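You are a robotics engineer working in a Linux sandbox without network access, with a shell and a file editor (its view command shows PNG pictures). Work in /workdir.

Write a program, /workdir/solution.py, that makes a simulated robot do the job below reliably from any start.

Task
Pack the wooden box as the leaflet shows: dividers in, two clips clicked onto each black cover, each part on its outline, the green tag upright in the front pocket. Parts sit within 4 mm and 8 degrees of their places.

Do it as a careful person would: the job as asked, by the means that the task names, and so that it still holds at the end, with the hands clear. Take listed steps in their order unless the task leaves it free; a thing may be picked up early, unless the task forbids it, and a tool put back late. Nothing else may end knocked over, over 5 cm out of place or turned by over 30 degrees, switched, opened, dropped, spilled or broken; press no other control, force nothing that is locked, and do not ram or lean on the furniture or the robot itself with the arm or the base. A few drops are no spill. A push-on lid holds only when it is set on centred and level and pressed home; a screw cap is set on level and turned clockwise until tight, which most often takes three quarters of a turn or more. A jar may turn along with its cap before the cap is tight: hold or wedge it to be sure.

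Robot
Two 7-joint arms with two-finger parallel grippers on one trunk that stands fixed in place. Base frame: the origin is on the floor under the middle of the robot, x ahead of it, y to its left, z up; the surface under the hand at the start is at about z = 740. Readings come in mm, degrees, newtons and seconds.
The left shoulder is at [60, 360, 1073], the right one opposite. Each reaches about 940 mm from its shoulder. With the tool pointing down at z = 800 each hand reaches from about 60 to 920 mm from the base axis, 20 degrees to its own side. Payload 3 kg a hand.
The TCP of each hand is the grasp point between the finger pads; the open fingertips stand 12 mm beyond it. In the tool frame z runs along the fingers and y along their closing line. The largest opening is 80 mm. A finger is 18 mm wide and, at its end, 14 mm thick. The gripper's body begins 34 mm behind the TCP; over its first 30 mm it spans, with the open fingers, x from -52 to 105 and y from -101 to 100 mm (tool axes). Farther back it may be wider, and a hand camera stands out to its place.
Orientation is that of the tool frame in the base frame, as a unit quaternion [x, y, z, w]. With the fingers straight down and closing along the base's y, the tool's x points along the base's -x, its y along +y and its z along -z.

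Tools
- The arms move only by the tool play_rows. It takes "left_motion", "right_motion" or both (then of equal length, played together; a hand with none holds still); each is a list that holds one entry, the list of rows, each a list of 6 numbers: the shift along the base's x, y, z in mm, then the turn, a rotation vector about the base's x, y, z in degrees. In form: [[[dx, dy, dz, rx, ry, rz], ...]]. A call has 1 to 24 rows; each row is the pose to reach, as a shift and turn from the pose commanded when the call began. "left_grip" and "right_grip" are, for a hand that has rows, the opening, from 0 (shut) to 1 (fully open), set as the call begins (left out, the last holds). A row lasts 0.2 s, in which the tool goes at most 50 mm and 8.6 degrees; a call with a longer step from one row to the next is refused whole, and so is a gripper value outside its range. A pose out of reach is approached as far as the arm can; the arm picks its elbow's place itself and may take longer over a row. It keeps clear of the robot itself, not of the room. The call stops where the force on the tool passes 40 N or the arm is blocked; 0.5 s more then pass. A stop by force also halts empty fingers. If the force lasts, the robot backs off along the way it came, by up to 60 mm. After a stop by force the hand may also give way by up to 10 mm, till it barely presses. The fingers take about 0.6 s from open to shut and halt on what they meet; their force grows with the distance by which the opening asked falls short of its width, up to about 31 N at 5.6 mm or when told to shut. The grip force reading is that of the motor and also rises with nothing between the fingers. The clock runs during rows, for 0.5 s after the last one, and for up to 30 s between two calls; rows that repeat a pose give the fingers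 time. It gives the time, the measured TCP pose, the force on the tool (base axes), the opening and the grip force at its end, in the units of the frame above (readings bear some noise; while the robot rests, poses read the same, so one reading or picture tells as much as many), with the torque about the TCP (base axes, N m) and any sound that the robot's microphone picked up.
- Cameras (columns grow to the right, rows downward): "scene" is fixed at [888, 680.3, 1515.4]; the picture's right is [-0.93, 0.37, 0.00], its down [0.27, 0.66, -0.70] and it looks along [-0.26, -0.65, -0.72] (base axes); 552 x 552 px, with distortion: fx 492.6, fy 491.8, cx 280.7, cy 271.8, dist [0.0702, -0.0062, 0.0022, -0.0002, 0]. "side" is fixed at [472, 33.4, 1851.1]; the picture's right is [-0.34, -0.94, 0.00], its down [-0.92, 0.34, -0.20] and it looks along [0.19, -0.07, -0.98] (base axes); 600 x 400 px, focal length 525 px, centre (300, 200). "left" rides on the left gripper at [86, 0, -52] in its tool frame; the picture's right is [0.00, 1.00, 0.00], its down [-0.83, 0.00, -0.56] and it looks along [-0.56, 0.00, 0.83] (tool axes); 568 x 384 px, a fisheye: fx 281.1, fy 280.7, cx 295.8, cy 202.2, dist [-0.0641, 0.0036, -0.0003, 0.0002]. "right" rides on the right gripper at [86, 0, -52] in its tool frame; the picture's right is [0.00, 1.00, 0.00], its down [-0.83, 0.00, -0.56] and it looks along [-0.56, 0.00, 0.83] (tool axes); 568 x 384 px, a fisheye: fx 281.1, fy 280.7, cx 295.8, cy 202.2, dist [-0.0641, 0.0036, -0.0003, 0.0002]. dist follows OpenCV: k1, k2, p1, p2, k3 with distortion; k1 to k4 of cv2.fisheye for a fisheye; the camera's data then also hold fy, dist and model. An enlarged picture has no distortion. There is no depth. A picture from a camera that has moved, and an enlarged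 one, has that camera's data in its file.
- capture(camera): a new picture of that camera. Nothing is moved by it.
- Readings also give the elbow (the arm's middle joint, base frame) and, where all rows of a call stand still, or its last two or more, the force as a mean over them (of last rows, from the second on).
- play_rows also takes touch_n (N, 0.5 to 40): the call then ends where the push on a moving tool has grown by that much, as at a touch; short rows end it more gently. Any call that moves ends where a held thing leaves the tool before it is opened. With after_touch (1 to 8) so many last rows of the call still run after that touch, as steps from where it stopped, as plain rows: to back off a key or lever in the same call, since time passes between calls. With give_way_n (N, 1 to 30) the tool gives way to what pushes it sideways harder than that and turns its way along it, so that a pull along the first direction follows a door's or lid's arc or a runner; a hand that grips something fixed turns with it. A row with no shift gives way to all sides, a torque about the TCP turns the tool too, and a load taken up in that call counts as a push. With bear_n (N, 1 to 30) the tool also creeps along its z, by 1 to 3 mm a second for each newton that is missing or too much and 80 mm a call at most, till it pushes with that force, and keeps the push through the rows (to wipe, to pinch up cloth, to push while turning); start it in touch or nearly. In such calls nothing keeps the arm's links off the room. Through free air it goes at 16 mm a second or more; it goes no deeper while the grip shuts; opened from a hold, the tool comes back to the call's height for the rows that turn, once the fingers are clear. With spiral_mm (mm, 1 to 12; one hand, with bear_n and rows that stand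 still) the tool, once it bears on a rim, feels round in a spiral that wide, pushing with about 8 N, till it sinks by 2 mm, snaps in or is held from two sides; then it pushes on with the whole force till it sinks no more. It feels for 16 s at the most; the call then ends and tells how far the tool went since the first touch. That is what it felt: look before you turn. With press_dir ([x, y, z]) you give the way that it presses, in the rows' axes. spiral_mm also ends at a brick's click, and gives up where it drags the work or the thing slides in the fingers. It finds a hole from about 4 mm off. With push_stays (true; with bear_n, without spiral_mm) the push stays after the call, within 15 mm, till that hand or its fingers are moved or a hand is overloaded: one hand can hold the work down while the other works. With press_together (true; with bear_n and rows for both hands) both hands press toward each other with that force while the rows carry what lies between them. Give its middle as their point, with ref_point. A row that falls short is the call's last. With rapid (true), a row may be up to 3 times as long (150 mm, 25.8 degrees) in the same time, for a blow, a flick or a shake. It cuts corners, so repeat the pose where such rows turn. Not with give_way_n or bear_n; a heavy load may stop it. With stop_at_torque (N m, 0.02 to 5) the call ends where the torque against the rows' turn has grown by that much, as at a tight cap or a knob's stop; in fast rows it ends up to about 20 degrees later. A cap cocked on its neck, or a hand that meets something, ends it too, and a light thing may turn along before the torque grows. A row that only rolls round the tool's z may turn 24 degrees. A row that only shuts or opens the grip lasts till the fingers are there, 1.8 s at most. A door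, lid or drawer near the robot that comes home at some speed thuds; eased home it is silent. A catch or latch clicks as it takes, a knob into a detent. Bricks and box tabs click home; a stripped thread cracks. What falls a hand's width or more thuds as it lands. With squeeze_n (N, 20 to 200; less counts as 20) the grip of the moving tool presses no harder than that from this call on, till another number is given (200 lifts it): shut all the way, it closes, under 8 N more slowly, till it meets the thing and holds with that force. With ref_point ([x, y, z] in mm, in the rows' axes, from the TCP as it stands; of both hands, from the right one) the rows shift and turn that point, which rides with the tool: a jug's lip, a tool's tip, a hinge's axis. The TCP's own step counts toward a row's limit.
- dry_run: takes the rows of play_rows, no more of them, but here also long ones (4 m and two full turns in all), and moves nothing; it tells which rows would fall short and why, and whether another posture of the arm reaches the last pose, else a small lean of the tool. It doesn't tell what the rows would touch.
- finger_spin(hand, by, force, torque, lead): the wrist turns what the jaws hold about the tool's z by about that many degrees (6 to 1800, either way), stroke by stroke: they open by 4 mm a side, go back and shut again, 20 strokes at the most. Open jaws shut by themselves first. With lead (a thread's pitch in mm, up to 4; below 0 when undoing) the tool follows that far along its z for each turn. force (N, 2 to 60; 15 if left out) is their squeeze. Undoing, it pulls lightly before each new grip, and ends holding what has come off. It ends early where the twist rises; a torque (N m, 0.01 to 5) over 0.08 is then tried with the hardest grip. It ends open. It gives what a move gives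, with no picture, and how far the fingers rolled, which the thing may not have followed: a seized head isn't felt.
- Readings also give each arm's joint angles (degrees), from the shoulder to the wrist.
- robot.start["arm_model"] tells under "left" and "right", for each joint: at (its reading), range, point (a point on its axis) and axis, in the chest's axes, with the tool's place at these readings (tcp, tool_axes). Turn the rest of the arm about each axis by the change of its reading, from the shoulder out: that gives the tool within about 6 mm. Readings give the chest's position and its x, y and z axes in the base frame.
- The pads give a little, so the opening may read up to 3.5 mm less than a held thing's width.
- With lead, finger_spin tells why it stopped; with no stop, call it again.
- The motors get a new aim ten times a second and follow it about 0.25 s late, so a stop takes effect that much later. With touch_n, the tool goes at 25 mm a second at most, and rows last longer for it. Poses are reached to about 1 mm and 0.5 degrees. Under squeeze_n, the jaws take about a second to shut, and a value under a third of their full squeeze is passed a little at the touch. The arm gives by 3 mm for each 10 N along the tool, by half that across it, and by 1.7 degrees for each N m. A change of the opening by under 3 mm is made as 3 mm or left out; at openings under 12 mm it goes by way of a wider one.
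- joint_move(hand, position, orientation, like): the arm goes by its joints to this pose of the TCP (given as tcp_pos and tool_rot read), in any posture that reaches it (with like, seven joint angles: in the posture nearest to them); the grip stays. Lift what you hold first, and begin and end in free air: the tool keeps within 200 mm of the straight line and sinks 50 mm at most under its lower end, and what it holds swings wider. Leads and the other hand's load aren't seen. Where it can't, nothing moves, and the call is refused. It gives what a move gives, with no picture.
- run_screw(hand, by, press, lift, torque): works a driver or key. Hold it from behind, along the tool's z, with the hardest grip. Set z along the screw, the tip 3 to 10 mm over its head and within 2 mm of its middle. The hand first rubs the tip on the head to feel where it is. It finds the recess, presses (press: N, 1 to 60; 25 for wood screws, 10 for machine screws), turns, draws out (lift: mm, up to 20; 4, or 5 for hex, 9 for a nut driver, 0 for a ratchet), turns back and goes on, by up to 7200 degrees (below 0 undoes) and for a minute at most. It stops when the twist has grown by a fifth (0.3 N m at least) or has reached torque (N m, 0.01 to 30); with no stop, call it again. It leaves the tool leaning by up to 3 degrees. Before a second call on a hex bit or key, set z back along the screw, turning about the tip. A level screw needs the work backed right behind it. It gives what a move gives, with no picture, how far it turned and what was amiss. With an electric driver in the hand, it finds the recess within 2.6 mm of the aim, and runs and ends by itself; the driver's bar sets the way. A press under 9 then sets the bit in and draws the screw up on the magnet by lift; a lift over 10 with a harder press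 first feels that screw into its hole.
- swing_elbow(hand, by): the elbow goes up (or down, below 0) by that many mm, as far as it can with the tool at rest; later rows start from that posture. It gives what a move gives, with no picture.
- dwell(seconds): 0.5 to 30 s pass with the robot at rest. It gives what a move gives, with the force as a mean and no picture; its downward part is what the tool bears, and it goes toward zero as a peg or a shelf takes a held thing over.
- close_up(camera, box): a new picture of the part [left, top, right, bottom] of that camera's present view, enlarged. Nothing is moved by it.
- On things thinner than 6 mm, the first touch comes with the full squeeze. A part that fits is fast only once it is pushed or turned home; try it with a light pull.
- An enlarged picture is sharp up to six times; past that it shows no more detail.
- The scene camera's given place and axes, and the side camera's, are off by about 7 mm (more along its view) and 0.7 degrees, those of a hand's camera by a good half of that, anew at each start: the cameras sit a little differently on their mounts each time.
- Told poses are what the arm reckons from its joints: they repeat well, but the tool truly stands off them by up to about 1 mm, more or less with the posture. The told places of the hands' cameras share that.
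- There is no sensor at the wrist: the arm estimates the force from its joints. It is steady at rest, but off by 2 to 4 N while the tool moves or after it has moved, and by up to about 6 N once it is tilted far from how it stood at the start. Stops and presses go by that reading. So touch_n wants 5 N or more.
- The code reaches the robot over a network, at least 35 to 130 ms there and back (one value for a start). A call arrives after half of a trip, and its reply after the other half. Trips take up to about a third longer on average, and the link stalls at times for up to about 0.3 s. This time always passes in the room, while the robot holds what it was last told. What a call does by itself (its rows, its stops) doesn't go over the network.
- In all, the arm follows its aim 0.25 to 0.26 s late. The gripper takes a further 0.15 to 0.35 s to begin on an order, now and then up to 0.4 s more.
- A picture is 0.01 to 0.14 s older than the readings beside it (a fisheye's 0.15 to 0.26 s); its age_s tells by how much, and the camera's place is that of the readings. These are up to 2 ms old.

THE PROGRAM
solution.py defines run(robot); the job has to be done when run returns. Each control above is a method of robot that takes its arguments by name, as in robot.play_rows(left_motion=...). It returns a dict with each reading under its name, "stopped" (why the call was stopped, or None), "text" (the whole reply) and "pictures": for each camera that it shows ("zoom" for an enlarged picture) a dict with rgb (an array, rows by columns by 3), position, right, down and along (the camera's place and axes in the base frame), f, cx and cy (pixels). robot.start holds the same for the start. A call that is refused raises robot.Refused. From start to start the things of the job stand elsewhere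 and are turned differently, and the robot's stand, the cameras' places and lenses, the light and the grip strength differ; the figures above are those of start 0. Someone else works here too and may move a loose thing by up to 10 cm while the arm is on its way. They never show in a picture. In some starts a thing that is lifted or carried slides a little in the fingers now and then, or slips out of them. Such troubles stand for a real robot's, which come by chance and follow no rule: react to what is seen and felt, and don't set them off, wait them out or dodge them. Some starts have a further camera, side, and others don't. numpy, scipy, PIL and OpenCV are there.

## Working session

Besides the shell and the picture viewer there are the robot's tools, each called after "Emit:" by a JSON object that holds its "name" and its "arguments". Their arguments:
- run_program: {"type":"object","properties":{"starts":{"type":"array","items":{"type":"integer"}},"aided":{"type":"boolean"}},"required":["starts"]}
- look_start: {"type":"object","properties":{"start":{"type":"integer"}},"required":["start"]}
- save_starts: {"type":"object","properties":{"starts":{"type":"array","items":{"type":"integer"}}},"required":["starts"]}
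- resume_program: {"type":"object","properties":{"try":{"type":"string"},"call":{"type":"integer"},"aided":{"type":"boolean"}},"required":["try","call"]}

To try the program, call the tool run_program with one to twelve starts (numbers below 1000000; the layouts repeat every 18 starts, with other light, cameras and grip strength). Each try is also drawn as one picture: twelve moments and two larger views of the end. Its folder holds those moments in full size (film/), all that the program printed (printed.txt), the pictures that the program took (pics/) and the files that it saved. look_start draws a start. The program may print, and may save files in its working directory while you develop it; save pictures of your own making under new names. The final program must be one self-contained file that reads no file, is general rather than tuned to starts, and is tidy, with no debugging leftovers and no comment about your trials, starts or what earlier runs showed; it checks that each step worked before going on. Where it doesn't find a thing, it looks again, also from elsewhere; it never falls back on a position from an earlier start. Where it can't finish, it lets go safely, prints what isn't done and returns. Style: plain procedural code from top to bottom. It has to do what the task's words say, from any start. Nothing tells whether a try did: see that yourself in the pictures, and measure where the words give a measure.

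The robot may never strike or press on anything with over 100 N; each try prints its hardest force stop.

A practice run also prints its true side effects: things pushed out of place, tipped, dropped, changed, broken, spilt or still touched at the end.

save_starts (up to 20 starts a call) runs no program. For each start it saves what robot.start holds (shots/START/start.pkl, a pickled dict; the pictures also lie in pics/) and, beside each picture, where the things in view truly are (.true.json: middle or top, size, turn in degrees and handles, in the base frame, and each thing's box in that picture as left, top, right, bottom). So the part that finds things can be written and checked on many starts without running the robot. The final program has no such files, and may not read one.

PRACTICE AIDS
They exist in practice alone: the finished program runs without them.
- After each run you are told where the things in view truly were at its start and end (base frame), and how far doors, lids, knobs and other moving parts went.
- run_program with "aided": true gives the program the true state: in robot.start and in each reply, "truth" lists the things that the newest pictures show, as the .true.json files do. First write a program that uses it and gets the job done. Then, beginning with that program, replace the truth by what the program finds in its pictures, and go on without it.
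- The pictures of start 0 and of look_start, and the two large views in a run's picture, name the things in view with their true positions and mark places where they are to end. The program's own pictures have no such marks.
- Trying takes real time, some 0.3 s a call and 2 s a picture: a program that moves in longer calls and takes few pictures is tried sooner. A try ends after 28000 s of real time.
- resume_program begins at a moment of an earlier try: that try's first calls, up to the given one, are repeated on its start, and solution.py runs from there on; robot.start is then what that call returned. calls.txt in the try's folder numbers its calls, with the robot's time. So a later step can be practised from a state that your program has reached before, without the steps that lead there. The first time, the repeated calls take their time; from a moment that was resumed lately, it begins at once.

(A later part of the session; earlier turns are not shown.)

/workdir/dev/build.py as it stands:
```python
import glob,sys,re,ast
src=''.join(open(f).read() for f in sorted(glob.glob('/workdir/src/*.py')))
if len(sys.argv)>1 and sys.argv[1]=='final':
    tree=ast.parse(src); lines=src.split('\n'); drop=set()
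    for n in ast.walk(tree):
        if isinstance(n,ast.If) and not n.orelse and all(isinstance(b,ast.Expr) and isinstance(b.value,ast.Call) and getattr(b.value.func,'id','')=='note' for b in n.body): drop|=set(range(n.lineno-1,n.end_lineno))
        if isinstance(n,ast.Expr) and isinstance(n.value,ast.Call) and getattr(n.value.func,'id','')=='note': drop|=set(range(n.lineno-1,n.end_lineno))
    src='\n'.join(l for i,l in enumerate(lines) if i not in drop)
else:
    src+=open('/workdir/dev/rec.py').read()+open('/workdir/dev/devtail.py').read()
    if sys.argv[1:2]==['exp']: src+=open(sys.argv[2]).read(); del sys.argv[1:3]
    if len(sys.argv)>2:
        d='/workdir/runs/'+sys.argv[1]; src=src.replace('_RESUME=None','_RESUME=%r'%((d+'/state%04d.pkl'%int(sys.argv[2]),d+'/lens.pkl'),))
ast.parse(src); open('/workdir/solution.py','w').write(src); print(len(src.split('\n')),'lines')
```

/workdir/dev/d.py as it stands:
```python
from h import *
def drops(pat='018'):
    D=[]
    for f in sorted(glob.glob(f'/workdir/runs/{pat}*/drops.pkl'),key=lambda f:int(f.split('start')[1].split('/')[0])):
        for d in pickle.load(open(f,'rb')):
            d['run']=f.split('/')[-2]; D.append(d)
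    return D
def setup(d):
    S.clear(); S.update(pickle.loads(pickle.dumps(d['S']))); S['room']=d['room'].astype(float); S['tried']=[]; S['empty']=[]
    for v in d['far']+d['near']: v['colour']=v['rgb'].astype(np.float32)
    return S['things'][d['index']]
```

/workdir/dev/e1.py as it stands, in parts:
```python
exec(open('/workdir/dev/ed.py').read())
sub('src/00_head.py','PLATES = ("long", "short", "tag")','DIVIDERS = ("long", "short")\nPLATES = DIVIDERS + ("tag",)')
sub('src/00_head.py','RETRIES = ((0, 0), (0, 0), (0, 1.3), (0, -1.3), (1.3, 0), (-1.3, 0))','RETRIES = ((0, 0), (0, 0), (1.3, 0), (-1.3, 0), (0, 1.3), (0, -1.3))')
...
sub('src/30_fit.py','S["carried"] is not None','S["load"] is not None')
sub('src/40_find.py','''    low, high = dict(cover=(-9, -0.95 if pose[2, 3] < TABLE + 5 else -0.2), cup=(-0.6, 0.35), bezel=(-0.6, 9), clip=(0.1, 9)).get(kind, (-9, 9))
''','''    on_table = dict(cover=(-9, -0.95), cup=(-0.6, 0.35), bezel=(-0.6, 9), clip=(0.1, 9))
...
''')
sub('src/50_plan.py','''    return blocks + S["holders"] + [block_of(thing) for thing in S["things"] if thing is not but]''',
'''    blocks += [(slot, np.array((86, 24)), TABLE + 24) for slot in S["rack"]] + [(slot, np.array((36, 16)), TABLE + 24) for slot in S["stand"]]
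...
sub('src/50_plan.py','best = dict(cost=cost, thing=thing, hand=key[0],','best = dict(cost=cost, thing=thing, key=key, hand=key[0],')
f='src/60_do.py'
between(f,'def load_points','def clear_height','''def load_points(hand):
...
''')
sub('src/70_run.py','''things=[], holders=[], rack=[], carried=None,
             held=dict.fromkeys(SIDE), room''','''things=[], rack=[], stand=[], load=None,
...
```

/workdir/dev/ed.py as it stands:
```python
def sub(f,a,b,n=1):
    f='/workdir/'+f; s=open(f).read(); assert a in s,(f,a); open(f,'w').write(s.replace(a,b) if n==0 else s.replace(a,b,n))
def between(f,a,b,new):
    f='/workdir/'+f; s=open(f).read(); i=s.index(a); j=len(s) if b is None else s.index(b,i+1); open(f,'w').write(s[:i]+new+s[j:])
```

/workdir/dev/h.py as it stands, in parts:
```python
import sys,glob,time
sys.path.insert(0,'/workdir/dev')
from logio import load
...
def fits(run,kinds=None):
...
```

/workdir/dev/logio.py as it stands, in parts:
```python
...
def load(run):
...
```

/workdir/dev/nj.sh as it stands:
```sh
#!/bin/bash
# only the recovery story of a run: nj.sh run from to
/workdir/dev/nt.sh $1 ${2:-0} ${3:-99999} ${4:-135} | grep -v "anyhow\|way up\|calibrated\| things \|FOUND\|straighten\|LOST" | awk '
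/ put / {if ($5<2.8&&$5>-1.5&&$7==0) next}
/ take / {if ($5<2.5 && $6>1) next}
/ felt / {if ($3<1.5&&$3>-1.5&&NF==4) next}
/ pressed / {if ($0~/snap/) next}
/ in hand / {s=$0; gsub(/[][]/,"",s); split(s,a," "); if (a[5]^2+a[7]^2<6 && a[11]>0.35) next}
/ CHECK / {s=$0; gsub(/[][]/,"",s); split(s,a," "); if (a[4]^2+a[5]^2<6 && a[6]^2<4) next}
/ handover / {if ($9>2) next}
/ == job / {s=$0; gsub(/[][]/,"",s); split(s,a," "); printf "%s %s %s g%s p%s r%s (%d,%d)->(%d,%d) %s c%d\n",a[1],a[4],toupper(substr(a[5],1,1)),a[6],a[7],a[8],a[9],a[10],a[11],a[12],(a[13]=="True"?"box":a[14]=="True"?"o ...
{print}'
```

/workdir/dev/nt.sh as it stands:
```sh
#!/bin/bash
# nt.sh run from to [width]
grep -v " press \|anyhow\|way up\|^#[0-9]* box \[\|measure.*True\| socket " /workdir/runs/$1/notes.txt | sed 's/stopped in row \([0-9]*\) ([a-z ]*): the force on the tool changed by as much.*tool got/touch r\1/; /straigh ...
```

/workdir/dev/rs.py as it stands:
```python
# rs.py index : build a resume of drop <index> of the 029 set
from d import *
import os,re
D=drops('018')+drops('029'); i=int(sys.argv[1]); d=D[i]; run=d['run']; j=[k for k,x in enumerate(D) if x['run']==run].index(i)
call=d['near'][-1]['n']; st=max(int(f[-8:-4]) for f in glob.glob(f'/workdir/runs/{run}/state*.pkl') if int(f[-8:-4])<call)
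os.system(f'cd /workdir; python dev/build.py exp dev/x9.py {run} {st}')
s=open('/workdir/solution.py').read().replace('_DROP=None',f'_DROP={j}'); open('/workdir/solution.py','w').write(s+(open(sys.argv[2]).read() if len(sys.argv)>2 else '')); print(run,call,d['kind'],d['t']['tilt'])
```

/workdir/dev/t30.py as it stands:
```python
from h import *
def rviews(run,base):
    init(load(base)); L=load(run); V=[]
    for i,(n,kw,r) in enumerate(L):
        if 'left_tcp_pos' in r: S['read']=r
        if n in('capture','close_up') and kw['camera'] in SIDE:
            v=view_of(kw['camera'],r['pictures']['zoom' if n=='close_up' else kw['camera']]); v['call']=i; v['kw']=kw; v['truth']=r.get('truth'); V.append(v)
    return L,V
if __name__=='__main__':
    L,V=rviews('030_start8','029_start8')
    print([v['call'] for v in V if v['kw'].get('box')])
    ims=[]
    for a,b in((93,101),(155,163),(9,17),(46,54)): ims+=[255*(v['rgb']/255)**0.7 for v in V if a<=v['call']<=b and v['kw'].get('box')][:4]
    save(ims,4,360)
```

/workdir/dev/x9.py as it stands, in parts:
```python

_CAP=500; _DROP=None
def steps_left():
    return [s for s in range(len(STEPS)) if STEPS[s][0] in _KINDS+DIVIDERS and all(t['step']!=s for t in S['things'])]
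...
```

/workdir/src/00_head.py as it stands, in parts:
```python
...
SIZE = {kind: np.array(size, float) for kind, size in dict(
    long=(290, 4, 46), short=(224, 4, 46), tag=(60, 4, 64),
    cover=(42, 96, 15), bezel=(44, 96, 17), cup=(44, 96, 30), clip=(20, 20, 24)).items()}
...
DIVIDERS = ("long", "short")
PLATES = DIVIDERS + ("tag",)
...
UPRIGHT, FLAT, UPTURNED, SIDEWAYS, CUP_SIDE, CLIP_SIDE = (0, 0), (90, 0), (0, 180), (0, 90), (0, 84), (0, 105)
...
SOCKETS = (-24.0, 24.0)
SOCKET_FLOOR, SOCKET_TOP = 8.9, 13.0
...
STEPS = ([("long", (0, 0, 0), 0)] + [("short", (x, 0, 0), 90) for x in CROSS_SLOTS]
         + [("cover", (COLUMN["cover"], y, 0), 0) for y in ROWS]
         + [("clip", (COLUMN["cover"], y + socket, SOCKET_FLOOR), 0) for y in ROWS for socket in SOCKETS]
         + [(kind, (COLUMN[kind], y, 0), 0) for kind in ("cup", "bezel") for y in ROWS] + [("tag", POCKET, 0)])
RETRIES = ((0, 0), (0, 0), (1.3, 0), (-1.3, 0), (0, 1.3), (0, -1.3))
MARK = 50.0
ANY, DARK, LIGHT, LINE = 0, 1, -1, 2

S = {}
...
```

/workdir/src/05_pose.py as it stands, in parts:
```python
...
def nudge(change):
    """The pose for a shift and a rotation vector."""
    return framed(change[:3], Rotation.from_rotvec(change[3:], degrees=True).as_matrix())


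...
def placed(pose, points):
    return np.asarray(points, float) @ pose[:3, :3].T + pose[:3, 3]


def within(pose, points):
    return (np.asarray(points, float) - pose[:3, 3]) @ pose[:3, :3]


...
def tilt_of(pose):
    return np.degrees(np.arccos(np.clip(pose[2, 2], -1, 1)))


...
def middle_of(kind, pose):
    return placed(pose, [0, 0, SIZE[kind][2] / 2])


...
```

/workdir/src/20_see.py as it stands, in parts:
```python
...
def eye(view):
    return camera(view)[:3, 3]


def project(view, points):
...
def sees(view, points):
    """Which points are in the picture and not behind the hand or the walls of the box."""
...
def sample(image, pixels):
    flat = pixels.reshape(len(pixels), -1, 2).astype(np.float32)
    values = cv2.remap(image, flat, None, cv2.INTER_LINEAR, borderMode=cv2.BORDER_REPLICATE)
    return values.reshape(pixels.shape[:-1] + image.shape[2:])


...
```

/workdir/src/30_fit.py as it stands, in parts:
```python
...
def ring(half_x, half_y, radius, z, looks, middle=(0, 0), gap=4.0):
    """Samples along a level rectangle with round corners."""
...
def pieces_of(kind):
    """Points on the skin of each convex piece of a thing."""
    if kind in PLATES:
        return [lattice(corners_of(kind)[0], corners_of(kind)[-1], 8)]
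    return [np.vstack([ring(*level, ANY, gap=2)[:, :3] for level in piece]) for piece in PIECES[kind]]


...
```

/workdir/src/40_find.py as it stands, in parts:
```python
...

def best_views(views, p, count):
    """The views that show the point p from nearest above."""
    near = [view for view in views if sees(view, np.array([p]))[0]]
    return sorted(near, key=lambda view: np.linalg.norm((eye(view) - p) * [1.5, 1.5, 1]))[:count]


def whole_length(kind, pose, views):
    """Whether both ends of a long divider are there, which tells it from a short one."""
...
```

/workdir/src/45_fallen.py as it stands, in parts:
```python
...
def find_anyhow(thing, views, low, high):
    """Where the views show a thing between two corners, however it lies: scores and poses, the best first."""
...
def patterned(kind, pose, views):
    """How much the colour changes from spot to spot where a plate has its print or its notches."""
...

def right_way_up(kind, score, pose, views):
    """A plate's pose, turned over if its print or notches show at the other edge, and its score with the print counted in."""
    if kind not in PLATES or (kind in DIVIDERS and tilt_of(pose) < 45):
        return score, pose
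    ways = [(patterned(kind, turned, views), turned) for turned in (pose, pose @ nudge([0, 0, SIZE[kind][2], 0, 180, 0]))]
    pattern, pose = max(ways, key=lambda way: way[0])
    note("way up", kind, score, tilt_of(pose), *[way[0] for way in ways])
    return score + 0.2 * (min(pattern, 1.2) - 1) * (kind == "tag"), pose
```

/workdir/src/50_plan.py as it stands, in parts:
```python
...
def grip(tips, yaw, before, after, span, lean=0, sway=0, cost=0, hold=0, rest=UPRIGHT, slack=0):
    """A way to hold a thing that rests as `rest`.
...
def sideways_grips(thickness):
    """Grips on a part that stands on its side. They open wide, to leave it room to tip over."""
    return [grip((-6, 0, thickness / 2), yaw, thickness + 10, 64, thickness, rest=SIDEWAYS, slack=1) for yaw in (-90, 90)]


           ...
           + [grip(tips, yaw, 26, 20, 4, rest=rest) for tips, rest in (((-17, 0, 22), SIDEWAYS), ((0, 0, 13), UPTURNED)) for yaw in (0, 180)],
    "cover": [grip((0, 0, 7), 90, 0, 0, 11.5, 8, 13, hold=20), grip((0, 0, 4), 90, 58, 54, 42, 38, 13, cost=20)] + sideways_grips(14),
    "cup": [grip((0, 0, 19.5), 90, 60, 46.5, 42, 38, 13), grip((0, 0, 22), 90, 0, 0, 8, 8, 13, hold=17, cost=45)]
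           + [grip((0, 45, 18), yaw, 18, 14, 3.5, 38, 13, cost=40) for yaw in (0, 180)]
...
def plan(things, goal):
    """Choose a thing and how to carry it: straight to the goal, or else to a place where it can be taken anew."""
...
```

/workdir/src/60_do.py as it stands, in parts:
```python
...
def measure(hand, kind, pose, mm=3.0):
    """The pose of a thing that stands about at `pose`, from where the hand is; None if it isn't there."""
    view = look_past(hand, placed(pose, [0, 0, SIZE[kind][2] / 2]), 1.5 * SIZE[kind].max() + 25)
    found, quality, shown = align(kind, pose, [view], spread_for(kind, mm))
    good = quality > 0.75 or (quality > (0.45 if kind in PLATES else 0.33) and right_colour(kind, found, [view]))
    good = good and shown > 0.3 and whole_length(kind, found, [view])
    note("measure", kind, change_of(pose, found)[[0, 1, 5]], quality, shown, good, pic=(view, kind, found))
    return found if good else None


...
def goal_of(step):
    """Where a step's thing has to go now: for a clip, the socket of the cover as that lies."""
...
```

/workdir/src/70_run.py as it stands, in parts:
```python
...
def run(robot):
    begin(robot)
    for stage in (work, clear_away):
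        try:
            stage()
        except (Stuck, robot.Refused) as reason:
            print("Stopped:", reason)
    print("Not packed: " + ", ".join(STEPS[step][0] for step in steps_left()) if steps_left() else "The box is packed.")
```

```bash
cd /workdir; cat dev/t13.py; cat > /tmp/e.py <<'E'
import sys; sys.path.insert(0,'/workdir/dev')
from ed import *
sub('src/45_fallen.py','''def right_way_up(kind, score, pose, views):
    """A plate's pose, turned over if its print or notches show at the other edge, and its score with the print counted in."""
    if kind not in PLATES or (kind in DIVIDERS and tilt_of(pose) < 45):
        return score, pose
    ways = [(patterned(kind, turned, views), turned) for turned in (pose, pose @ nudge([0, 0, SIZE[kind][2], 0, 180, 0]))]
''','''def right_way_up(kind, score, pose, views):
    """A pose, turned over if the print, notches or sockets show on the other side, and its score with the print counted in."""
    if kind not in PLATES + ("cover",) or (kind in DIVIDERS and tilt_of(pose) < 45):
        return score, pose
    turned = pose @ nudge([0, 0, np.vstack(pieces_of(kind))[:, 2].max(), 0, 180, 0])
    ways = [(socket_contrast(way, views) if kind == "cover" else patterned(kind, way, views), way) for way in (pose, turned)]
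''')
sub('src/40_find.py','''def best_views(''','''def socket_contrast(pose, views):
    """How much the brightness changes across the rims of a cover's sockets; PLAIN if no view faces them."""
    rims = placed(pose, [np.vstack([ring(r, r, r, SOCKET_TOP, ANY, (0, y), r / 5)[:, :3] for y in SOCKETS]) for r in np.arange(6.5, 15)])
    steps = []
    for view in views:
        if within(pose, eye(view))[2] > 25:
            steps += list(np.ptp(np.log(sample(view["colour"], project(view, rims)).mean(2) + 6), axis=0)[sees(view, rims[4])])
    return np.mean(steps) if steps else PLAIN


def best_views(''')
sub('src/00_head.py','MARK = 50.0\n','MARK, PLAIN = 50.0, 0.45\n')
sub('src/50_plan.py','''grip((0, 0, 4), 90, 58, 54, 42, 38, 13, cost=20)] + sideways_grips(14),''','''grip((0, 0, 4), 90, 58, 54, 42, 38, 13, cost=20)] + sideways_grips(14)
             + [grip((0, y, 10), 90, 58, 54, 42, rest=UPTURNED) for y in (-27, 27)],''')
E
python /tmp/e.py; cd dev; cat > t33.py <<'E'
from h import *
out=[]
for run in sorted(glob.glob('/workdir/runs/027_*')):
    v=[]
    for d in fits(run.split('/')[-1],['cover']):
        if np.any(np.array(d['spread'])[2:5]>0): continue
        S.update(d['S']); v.append((socket_contrast(d['out'][0],[d['view']]),d['out'][1],d['n']))
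    v=np.array(v); print(run[-3:],len(v),np.sort(v[:,0])[:4],np.sort(v[:,1])[:3])
E
python t33.py
```

```text
from d import *
import h
from multiprocessing import Pool
D=drops('018')+drops('029'); R=pickle.load(open(sys.argv[2] if len(sys.argv)>2 else '/tmp/res_near.pkl','rb'))
def describe(p):
    return '%s g%d p%d r%d %s c%d'%(p['hand'][0].upper(),p['key'][1],p['pitch'],p['roll'],'direct' if 'direct' in p else ('over>%s g%d '%(p['meeting'][0][0][0].upper(),p['meeting'][0][1]) if 'meeting' in p else 'aside')+'(%d,%d)'%tuple(p['end'][:2,3]),p['cost'])
def one(i):
    d=D[i]; thing=setup(d); k=d['kind']; c=np.array(d['t']['centre']); t0=time.time(); out='%d %s tilt %d z %d box %s:'%(i,k,d['t']['tilt'],c[2],within(S['box'],c)[:2].round())
    S['things']=[t for t in S['things'] if t is thing or not t.get('gone')]
    thing['pose']=R[i]['near'][0][1]
    step=[s for s in steps_left() if STEPS[s][0]==k][0]
    try: goal=goal_of(step)
    except ValueError: goal=S['box']@seat_of(step)
    for it in range(5):
        p=plan([thing],goal)
        if p:
            out+=' | '+describe(p); thing['pose']=p['end']
            if 'direct' in p: break
        else:
            w=plan_drag(thing)
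            if not w: out+=' | NONE'; break
            out+=' | drag %s %s %s'%(w[0][0].upper(),angles(w[0],w[1]).round(),change_of(w[1],w[3][-1]@w[1])[[0,1,5]].round()); thing['pose']=w[3][-1]@thing['pose']
    return out+' %.0fs'%(time.time()-t0),it
if __name__=='__main__':
    cv2.setNumThreads(1); I=eval(sys.argv[1]); n=0
    with Pool(2) as P:
        for o,it in P.imap(one,I):
            if it or 'NONE' in o or len(I)<20 or ' r0' not in o: print(o,flush=True)
            else: n+=1
    print(n,'direct')
156 16 [1.06 1.14 1.16 1.23] [0.5  0.51 0.54]
157 14 [0.95 1.14 1.17 1.19] [0.48 0.58 0.6 ]
158 14 [0.5  0.97 1.01 1.06] [0.09 0.47 0.57]
159 13 [1.1  1.22 1.25 1.27] [0.54 0.57 0.58]
160 14 [0.9  1.04 1.05 1.36] [0.5  0.51 0.53]
161 12 [1.06 1.09 1.1  1.18] [0.49 0.58 0.58]
162 13 [0.91 1.09 1.12 1.15] [0.47 0.49 0.56]
163 14 [1.03 1.12 1.25 1.28] [0.61 0.61 0.62]
164 12 [1.16 1.27 1.3  1.3 ] [0.54 0.58 0.59]
165 13 [0.03 1.13 1.28 1.29] [0.   0.6  0.63]
166 14 [1.24 1.26 1.32 1.4 ] [0.64 0.65 0.66]
167 17 [1.   1.14 1.21 1.37] [0.39 0.47 0.49]
```

```bash
cd /workdir; cat > /tmp/e.py <<'E'
import sys; sys.path.insert(0,'/workdir/dev')
from ed import *
sub('src/60_do.py','''    good = good and shown > 0.3 and whole_length(kind, found, [view])
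''','''    good = good and shown > 0.3 and whole_length(kind, found, [view]) and (kind != "cover" or socket_contrast(found, [view]) >= PLAIN)
''')
E
python /tmp/e.py; cd dev; cat > t34.py <<'E'
from h import *
import h
from t30 import rviews
L,V=rviews('030_start8','029_start8'); st=pickle.load(open('/workdir/runs/030_start8/state0173.pkl','rb')); S.update(st); S['room']=S['room'].astype(float)
t=[t for t in st['things'] if t['kind']=='cover' and t['step'] is None][0]; p=t['pose'][:2,3]
t0=time.time()
F=find_anyhow(t,[v for v in V if 155<=v['call']<=163 and v['kw'].get('box')],p-20,p+20)
print([(round(q,2),middle_of('cover',P),tilt_of(P)) for q,P in F[:4]],time.time()-t0)
t['pose']=F[0][1]
step=[s for s in steps_left() if STEPS[s][0]=='cover'][0]
for it in range(4):
    j=plan([t],goal_of(step)); print(j['key'],j['cost'],j.get('meeting',[0])[0],j['end'][:3,3],tilt_of(j['end']),'direct' in j,time.time()-t0); t['pose']=j['end']
    if 'direct' in j: break
R=pickle.load(open('/tmp/cov.pkl','rb')); pickle.dump({i:{'near':R[i][0]} for i in R},open('/tmp/cov2.pkl','wb'))
E
python t34.py; python t13.py "[10,115,91,96,97,98,99,103,106,119]" /tmp/cov2.pkl
```

```text
[(np.float64(0.69), array([ 684.49, -315.06,  746.5 ]), np.float64(179.99999879258172)), (np.float64(0.66), array([ 684.92, -315.73,  745.2 ]), np.float64(175.96356862504317)), (np.float64(0.64), array([ 684.93, -315.72,  745.36]), np.float64(174.43684494554464)), (np.float64(0.6), array([ 685.22, -316.62,  746.5 ]), np.float64(180.0))] 21.529808044433594
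('right', 4, 0) 62.069029193054135 ('left', 0, 0) [ 400.   -195.85  740.  ] 0.0 False 22.745578289031982
('left', 0, 0) 11.558192739357558 0 [565.51   4.1  750.  ] 0.0 True 23.02634024620056
10 cover tilt 28 z 781 box [  1. -47.]: | L g0 p-8 r0 direct c35 0s
115 cover tilt 30 z 783 box [100. -40.]: | L g0 p-8 r0 direct c39 0s
91 cover tilt 0 z 803 box [30. 16.]: | R g0 p0 r0 direct c23 0s
96 cover tilt 0 z 803 box [-53.  24.]: | R g0 p0 r0 direct c14 0s
97 cover tilt 0 z 757 box [-103.   53.]: | R g0 p0 r0 direct c16 0s
98 cover tilt 90 z 771 box [-10.  51.]: | R g2 p0 r0 aside(605,-279) c67 | R g2 p0 r0 aside(605,-279) c78 | R g2 p0 r0 aside(605,-279) c78 | R g2 p0 r0 aside(605,-279) c78 | R g2 p0 r0 aside(605,-279) c78 1s
99 cover tilt 90 z 761 box [199. -58.]: | R g3 p0 r0 aside(674,-312) c75 | R g3 p0 r0 aside(674,-312) c78 | R g3 p0 r0 aside(674,-312) c78 | R g3 p0 r0 aside(674,-312) c78 | R g3 p0 r0 aside(674,-312) c78 1s
103 cover tilt 0 z 757 box [104.  52.]: | R g0 p0 r0 direct c17 0s
106 cover tilt 0 z 757 box [-13. -55.]: | R g0 p0 r0 direct c27 0s
119 cover tilt 0 z 803 box [43. -3.]: | R g0 p0 r0 direct c18 0s
0 direct
```

```bash
cd /workdir; cat dev/rec.py; cat > dev/x10.py <<'E'

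_CAP=140
def steps_left():
    return [s for s in range(len(STEPS)) if STEPS[s][0] in ('cover',)+DIVIDERS and all(t['step']!=s for t in S['things'])]
E
ls runs/030_start8/state*; sed -n '170,178p' runs/030_start8/calls.txt | cut -c1-150; head -3 runs/030_start8/calls.txt | cut -c1-200; wc -l runs/030_start8/calls.txt
```

```text
import pickle as _pickle
_CAP=1200
class Rec:
    """dev only: logs every call"""
    def __init__(s,robot):
        s._r=robot; s.start=robot.start; s.Refused=robot.Refused; s._f=open('log.pkl','wb'); s.n=0; s.truth=None
        s._put('start',{},robot.start)
    def _put(s,name,kw,r):
        r=dict(r); r['pictures']={k:{**v,'rgb':cv2.imencode('.png',v['rgb'],[cv2.IMWRITE_PNG_COMPRESSION,1])[1]} for k,v in r.get('pictures',{}).items()}
        _pickle.dump((name,kw,r),s._f); s._f.flush()
    def __getattr__(s,name):
        def f(**kw):
            if s.n>=_CAP: raise RuntimeError('call cap')
            try: r=getattr(s._r,name)(**kw)
            except s.Refused as e:
                s._put(name,kw,{'refused':str(e)}); raise
            s.n+=1; s.truth=r.get('truth'); s._put(name,kw,r); return r
        return f
runs/030_start8/state0065.pkl
runs/030_start8/state0101.pkl
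runs/030_start8/state0126.pkl
runs/030_start8/state0173.pkl
runs/030_start8/state0220.pkl
runs/030_start8/state0257.pkl
runs/030_start8/state0283.pkl
runs/030_start8/state0302.pkl
runs/030_start8/state0322.pkl
runs/030_start8/state0368.pkl
runs/030_start8/state0387.pkl
runs/030_start8/state0418.pkl
runs/030_start8/state0437.pkl
runs/030_start8/state0468.pkl
runs/030_start8/state0487.pkl
runs/030_start8/state0500.pkl
170 358.1 s play_rows
171 358.2 s capture
172 360.0 s play_rows
173 360.1 s capture
174 362.2 s play_rows
175 362.3 s capture
176 368.1 s play_rows
177 369.7 s play_rows
178 375.2 s play_rows
1 2.3 s play_rows
2 3.3 s play_rows
3 6.5 s play_rows
751 runs/030_start8/calls.txt
```

```bash
cd /workdir; sed -n '249,253p;421,428p' runs/030_start8/calls.txt; python dev/build.py exp dev/x10.py 030_start8 173
```

```text
249 509.9 s close_up
250 513.2 s play_rows
251 513.3 s close_up
252 514.4 s play_rows
253 519.9 s play_rows
421 987.4 s play_rows
422 987.5 s close_up
423 990.8 s play_rows
424 990.9 s close_up
425 1010.9 s play_rows
426 1015.2 s play_rows
427 1015.3 s close_up
428 1017.2 s play_rows
2194 lines
```

Emit:
{"name": "resume_program", "arguments": {"try": "030_start8", "call": 424, "aided": true}}

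```text
start 8: the program ran to its end; ended at 1272 s after 116 calls; force stops 0; side effects: none; picture: runs/031_start8/film.png
truly, at the start (base frame, mm): wooden set box middle [640.0, -80.0, 769.0], turned -16.0 degrees; long divider middle [695.0, 130.0, 769.0], turned 0.0 degrees; short divider middle [695.0, 220.0, 769.0], turned 0.0 degrees; short divider middle [695.0, 175.0, 769.0], turned 0.0 degrees; black trim cover middle [604.0, -335.0, 747.0], turned -87.0 degrees; grey pull cup middle [436.0, -345.0, 755.0], turned 32.0 degrees; silver switch bezel middle [769.0, -572.0, 748.0], turned -97.0 degrees; black trim cover middle [810.0, -311.0, 747.0], turned -99.0 degrees; grey pull cup middle [534.0, -543.0, 755.0], turned 148.0 degrees; silver switch bezel middle [898.0, -493.0, 748.0], turned 65.0 degrees; green lot tag middle [785.0, 305.0, 778.0], turned -90.0 degrees; white cover clip middle [463.0, 253.0, 752.0], turned -104.0 degrees; white cover clip middle [555.0, 321.0, 752.0], turned -81.0 degrees; white cover clip middle [574.0, 268.0, 752.0], turned -15.0 degrees; white cover clip middle [851.0, 198.0, 752.0], turned -114.0 degrees; blue stock tote middle [670.0, -700.0, 777.0], turned -90.0 degrees
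truly, at the end (base frame, mm): wooden set box middle [640.0, -80.0, 769.0], turned -16.0 degrees; long divider middle [642.0, -75.0, 773.0], turned -16.0 degrees; short divider middle [596.0, -62.0, 773.0], turned -106.0 degrees; short divider middle [689.0, -88.0, 773.0], turned -106.0 degrees; black trim cover middle [534.0, -102.0, 757.0], turned -16.0 degrees; grey pull cup middle [436.0, -345.0, 755.0], turned 32.0 degrees; silver switch bezel middle [769.0, -572.0, 748.0], turned -97.0 degrees; black trim cover middle [565.0, 5.0, 757.0], turned 163.0 degrees; grey pull cup middle [534.0, -543.0, 755.0], turned 148.0 degrees; silver switch bezel middle [898.0, -493.0, 748.0], turned 65.0 degrees; green lot tag middle [785.0, 305.0, 778.0], turned -90.0 degrees; white cover clip middle [463.0, 253.0, 752.0], turned -104.0 degrees; white cover clip middle [555.0, 321.0, 752.0], turned -81.0 degrees; white cover clip middle [574.0, 268.0, 752.0], turned -15.0 degrees; white cover clip middle [851.0, 198.0, 752.0], turned -114.0 degrees; blue stock tote middle [670.0, 500.0, 777.0], turned -90.0 degrees
The box is packed.
```

```bash
cd /workdir; grep -v "anyhow\|way up" runs/031_start8/notes.txt | cut -c1-150; cd dev; python rs.py 92
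```

```text
#0 == job cover right 0 0 0 [684.3 -315.5] [565.5 4.1] True False 8.68
#3 measure cover [-0.8 -0.4 -0.1] 0.33 1.00 False
#6 stop right stopped in row 8 (right hand): the force on the tool changed by as much as was asked; the commanded pose now lies on the row's line, as 
#7 stop right stopped in row 7 (right hand): the force on the tool changed by as much as was asked; the commanded pose now lies on the row's line, as 
#7 take cover right 8.10 0.00 -0.60
#17 box [-0.1 0.2 0.0] 0.57 0.77
#26 FOUND cover 0.66 [685.0 -315.8 746.5] 180.00
#27 straighten right [-49.0, 16.2, 57.8, 111.3, -15.6, 60.6, -153.1]
#28 straightened right [-1.2, -7.0, 5.7, 129.6, 1.5, 67.4, 3.8] None
#37 == job cover right 4 0 0 [685.0 -315.8] [400.0 -195.7] False True 62.07
#46 take cover right 0.30 41.30 0.70
#60 handover [0.6 0.4 0.0 -0.0 -0.0 -0.0] 10.20 [-2.5, 3.6, -0.7]
#67 in hand cover [0.1 -0.4 0.2 0.3 0.0 -0.3] 0.80 0.82 0.19
#73 put cover left 0.63 3.40 0
#76 == job cover left 0 0 0 [400.0 -195.7] [565.4 4.3] True False 11.55
#79 measure cover [0.4 0.5 0.1] 0.82 1.00 True
#83 take cover left 0.80 10.20 0.50
#86 in hand cover [0.1 -0.5 0.2 0.4 0.1 -0.1] 0.63 0.63 1.34
#87 box [0.4 -0.0 0.2] 0.70 0.46
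#94 put cover left 0.72 3.60 0
#100 box [-0.0 -0.4 -0.0] 0.67 0.88
#101 measure cover [0.1 0.2 -0.6] 0.74 1.00 True
#101 CHECK cover [-0.0 0.2 0.0] -0.57
#107 box [-0.5 0.5 -0.2] 0.68 0.88
#108 measure cover [0.6 -0.3 -0.1] 0.69 1.00 True
#108 CHECK cover [0.5 -0.6 0.0] 0.06
#109 straighten right [-27.3, 9.9, 56.2, 116.0, -9.5, 58.8, 33.5]
#110 straightened right [-1.0, -7.1, 5.5, 129.7, 1.7, 67.4, 3.6] None
#113 box [-0.4 -0.4 0.1] 0.72 0.85
#114 measure cover [0.3 0.4 -0.0] 0.60 1.00 True
#114 CHECK cover [0.2 0.8 0.0] -0.57
2212 lines
029_start7 414 bezel 16
```

```bash
cd /workdir; cp -r src old/src_031; sed -i 's/_CAP=500/_CAP=260/' dev/x9.py; cd dev; python rs.py 92; python - <<'E'
from d import *
D=drops('018')+drops('029')
for i in range(82,123):
    d=D[i]; setup(d); print(i,d['run'],d['near'][-1]['n'],d['kind'],d['t']['tilt'],within(S['box'],d['t']['centre']).round()) if d['kind']=='bezel' else 0
E
```

```text
2212 lines
029_start7 414 bezel 16
83 029_start6 376 bezel 0 [  48. -110.   56.]
84 029_start6 412 bezel 11 [ 17. -64.  48.]
85 029_start6 447 bezel 13 [ 21. -54.  39.]
86 029_start6 482 bezel 3 [136.  40.  56.]
87 029_start6 525 bezel 0 [101. -55.   8.]
88 029_start6 553 bezel 0 [ 96. -50.   8.]
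89 029_start6 581 bezel 30 [114. -44.  31.]
92 029_start7 414 bezel 16 [-24.  15.  51.]
93 029_start7 443 bezel 11 [23. 65. 48.]
94 029_start7 471 bezel 11 [19. 65. 48.]
95 029_start7 500 bezel 23 [-24. -53.  56.]
100 029_start8 466 bezel 0 [-45. -36.  54.]
101 029_start8 512 bezel 3 [-12.  47.  53.]
102 029_start8 541 bezel 3 [-14.  34.  53.]
110 029_start10 442 bezel 90 [106.  51.  22.]
116 029_start12 312 bezel 0 [135.  77.  56.]
117 029_start12 341 bezel 30 [82. 45. 31.]
121 029_start13 400 bezel 25 [ 216. -127.    7.]
122 029_start13 432 bezel 32 [-48. 165.  24.]
```

Emit:
{"name": "resume_program", "arguments": {"try": "029_start7", "call": 414, "aided": true}}

```text
start 7: the program ran to its end; ended at 960 s after 89 calls; force stops 0; side effects: none; picture: runs/032_start7/film.png
truly, at the start (base frame, mm): wooden set box middle [706.0, -24.0, 769.0], turned -94.0 degrees; long divider middle [695.0, 230.0, 769.0], turned 0.0 degrees; short divider middle [695.0, 320.0, 769.0], turned 0.0 degrees; short divider middle [695.0, 275.0, 769.0], turned 0.0 degrees; black trim cover middle [571.0, -250.0, 747.0], turned -89.0 degrees; grey pull cup middle [489.0, -86.0, 755.0], turned -173.0 degrees; silver switch bezel middle [552.0, -335.0, 748.0], turned -60.0 degrees; black trim cover middle [768.0, -235.0, 747.0], turned -88.0 degrees; grey pull cup middle [592.0, -440.0, 755.0], turned -70.0 degrees; silver switch bezel middle [689.0, -343.0, 748.0], turned -102.0 degrees; green lot tag middle [785.0, 405.0, 778.0], turned -90.0 degrees; white cover clip middle [437.0, 352.0, 752.0], turned -86.0 degrees; white cover clip middle [560.0, 426.0, 752.0], turned -176.0 degrees; white cover clip middle [550.0, 331.0, 752.0], turned -64.0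 degrees; white cover clip middle [628.0, 427.0, 752.0], turned -84.0 degrees
truly, at the end (base frame, mm): wooden set box middle [707.0, -24.0, 769.0], turned -94.0 degrees; long divider middle [712.0, -24.0, 773.0], turned -94.0 degrees; short divider middle [715.0, 24.0, 773.0], turned -4.0 degrees; short divider middle [708.0, -72.0, 773.0], turned -4.0 degrees; black trim cover middle [662.0, 76.0, 757.0], turned -94.0 degrees; grey pull cup middle [658.0, -20.0, 765.0], turned 86.0 degrees; silver switch bezel middle [651.0, -116.0, 758.0], turned -94.0 degrees; black trim cover middle [768.0, -234.0, 747.0], turned -88.0 degrees; grey pull cup middle [766.0, -27.0, 765.0], turned -94.0 degrees; silver switch bezel middle [760.0, -123.0, 758.0], turned -94.0 degrees; green lot tag middle [785.0, 405.0, 778.0], turned -90.0 degrees; white cover clip middle [437.0, 352.0, 752.0], turned -86.0 degrees; white cover clip middle [560.0, 426.0, 752.0], turned -176.0 degrees; white cover clip middle [550.0, 331.0, 752.0], turned -64.0 degrees; white cover clip middle [628.0, 427.0, 752.0], turned -84.0 degrees; blue stock tote middle [670.0, 600.0, 777.0], turned -90.0 degrees
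The box is packed.
```

```bash
cd /workdir; dev/nj.sh 032_start7 | head -30; cat dev/x7.py; cat dev/x8.py | head -50
```

```text
#17   truth True bezel [728.0 -1.0 801.0] err [0.1 -0.1 -0.5] tilt 16 15.89 box [-24.2 15.5 50.5]
#17 bezel R g0 p0 r-5 (725,0)->(649,-116) box c32
#42 bezel R g0 p0 r0 (687,-342)->(759,-123) box c9

_travel=travel; _drop={}; _CAP=900
def steps_left():
    return [s for s in range(len(STEPS)) if STEPS[s][0] not in('clip','tag') and all(t['step']!=s for t in S['things'])]
def travel(hand,pose):
    load=load_of(hand)
    if load and load['thing']['kind'] in COLUMN and not load['thing'].get('tried') and not _RESUME and covers(S['box'],np.array(BOX_OUTER),pose[:3,3]):
        if 'rng' not in _drop: _drop['rng']=np.random.default_rng(int(S['box'][0,3]*1000)+7)
        rng=_drop['rng']; load['thing']['tried']=True
        if rng.random()<dict(cover=1,bezel=0.9,cup=0.4)[load['thing']['kind']]:
            start=S['aim'][hand]; level=max(start[2,3],pose[2,3]); ends=[raised(e,level-e[2,3]) for e in(start,pose)]
            lift=clear_height(hand,between(hand,*ends,12)+ends); ends=[in_reach(hand,raised(e,lift)) for e in ends]
            rows=between(hand,start,ends[0],20)+between(hand,*ends,35); n=len(rows); rows+=[rows[-1]]*4
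            first=min([k for k in range(n) if covers(S['box'],np.array(BOX_OUTER)+15,rows[k][:3,3])]+[n-1])
            k=int(rng.integers(max(0,first-3),max(first-1,n-3)))
            if k: play(hand,rows[:k])
            note('INJECT',load['thing']['kind'],k,n)
            play(hand,rows[k:k+4],**{hand+'_grip':max(0,load['way']['span']+(9 if load['way']['hold']==0 else -9))/80})
    return _travel(hand,pose)
_search=search
def search(thing,views,low,high,best):
    r=_search(thing,views,low,high,best); k=thing['kind']
    T=[t for t in S['robot'].truth or [] if k in t['name']]
    if T:
        p=middle_of(k,thing['pose']); t=min(T,key=lambda t:np.linalg.norm(p-t['centre']))
        note('  truth',r,k,np.array(t['centre']),'err',p-t['centre'],'tilt',t['tilt'],tilt_of(thing['pose']),'box',within(S['box'],p))
    return r
_run2=_run
def _run(robot):
    _drop.clear(); _run2(robot)

_CAP=1500
NAMES={'black trim cover':'cover','grey pull cup':'cup','silver switch bezel':'bezel'}
def _run(robot):
    begin(robot); survey()
    rng=np.random.default_rng(int(S['box'][0,3]*1000)); drops=[]
    def do(step):
        for _ in range(3):
            if step in steps_left() and any(t['kind']==STEPS[step][0] and t['step'] is None for t in S['things']): pack(step)
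    def toss(thing):
        kind=thing['kind']; steps=[s for s in range(len(STEPS)) if STEPS[s][0]==kind]
        job=plan([thing],S['box']@seat_of(steps[int(rng.integers(2))]))
        if not job: return False
        hand=job['hand']
        try:
            if not take(job): return False
            if 'direct' not in job:
                put_aside(job['end'],job['roll']); return True
            target=placed(S['box'],[rng.uniform(-150,150),rng.uniform(-120,120),0])
            end=raised(tool_for(job['end']),RIM+15); end=in_reach(hand,shifted(end,(target-end[:3,3])*[1,1,0]))
            start=S['aim'][hand]; level=max(start[2,3],end[2,3]); ends=[raised(e,level-e[2,3]) for e in(start,end)]
            lift=clear_height(hand,between(hand,*ends,12)+ends); ends=[in_reach(hand,raised(e,lift)) for e in ends]
            move(hand,ends[0],step=20)
            rows=between(hand,*ends,35); n=len(rows); rows+=[rows[-1]]*4
            first=min([k for k in range(n) if covers(S['box'],np.array(BOX_OUTER)+15,rows[k][:3,3])]+[n-1])
            k=int(rng.integers(max(0,first-2),max(first-1,n-1,1)))
            if k: play(hand,rows[:k])
            play(hand,rows[k:k+4],**{hand+'_grip':max(0,job['way']['span']+(9 if job['way']['hold']==0 else -9))/80})
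        except Lost: pass
        if S['load']: unload()
        p=thing['pose'][:3,3].copy()
        move(hand,in_reach(hand,raised(S['aim'][hand],90)),step=15); set_grip(hand,80)
        known=[(t['kind'],t['pose']) for t in S['things'] if t is not thing]
        def truth():
            T=[t for t in robot.truth or [] if NAMES.get(t['name'])==kind]
            T=[t for t in T if all(np.linalg.norm(middle_of(k,q)-t['centre'])>9 for k,q in known if k==kind)]
            return min(T,key=lambda t:np.linalg.norm(p[:2]-t['centre'][:2]),default=None)
        look(hand); t=truth(); far=None
        if t is None: far=look_round(hand,p); t=truth()
        if t is None: note('DROP',kind,'not seen'); return False
        c=np.array(t['centre']); flat=t['tilt']<3 or (kind=='bezel' and t['tilt']>177)
        note('DROP',kind,c-p,c,'tilt',t['tilt'],t['foot_top_z'],'box',within(S['box'],c))
        if not flat or (c[2]>752 and rng.random()<0.4):
            far=far or look_round(hand,p); fit_box(far,S['box'],3.0); near=close_views(kind,c+[*rng.uniform(-8,8,2),0])
            strip=lambda v:{k:x for k,x in v.items() if k!='colour'}
            drops.append(dict(kind=kind,t=t,p=p,far=[strip(v) for v in far],near=[strip(v) for v in near],hand=hand,
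                S=_pickle.loads(_pickle.dumps({k:S[k] for k in('box','mount','things','grey','load','rack','stand','shoulder')})),index=[i for i,x in enumerate(S['things']) if x is thing][0],room=S['room'].astype(np.float16)))
            _pickle.dump(drops,open('drops.pkl','wb'))
        thing.update(pose=pose_at(c-[0,0,SIZE[kind][2]/2],t['yaw']),sure=True)
        if 60<t['tilt']<120: thing['pose']=pose_at([*c[:2],t['foot_top_z'][0]],t['yaw'])@resting(kind,SIDEWAYS)
```

```bash
cd /workdir; cat > /tmp/e.py <<'E'
import sys; sys.path.insert(0,'/workdir/dev')
from ed import *
sub('src/70_run.py','''        except (Stuck, robot.Refused) as reason:''','''        except Exception as reason:''')
E
python /tmp/e.py; sed -i 's/_CAP=900/_CAP=800/' dev/x7.py; python dev/build.py final; awk '{ if (length($0)>140) n++; if (length($0)>120) m++ } END {print n, m}' solution.py; python dev/build.py exp dev/x7.py
```

```text
2100 lines
15 88
2220 lines
```

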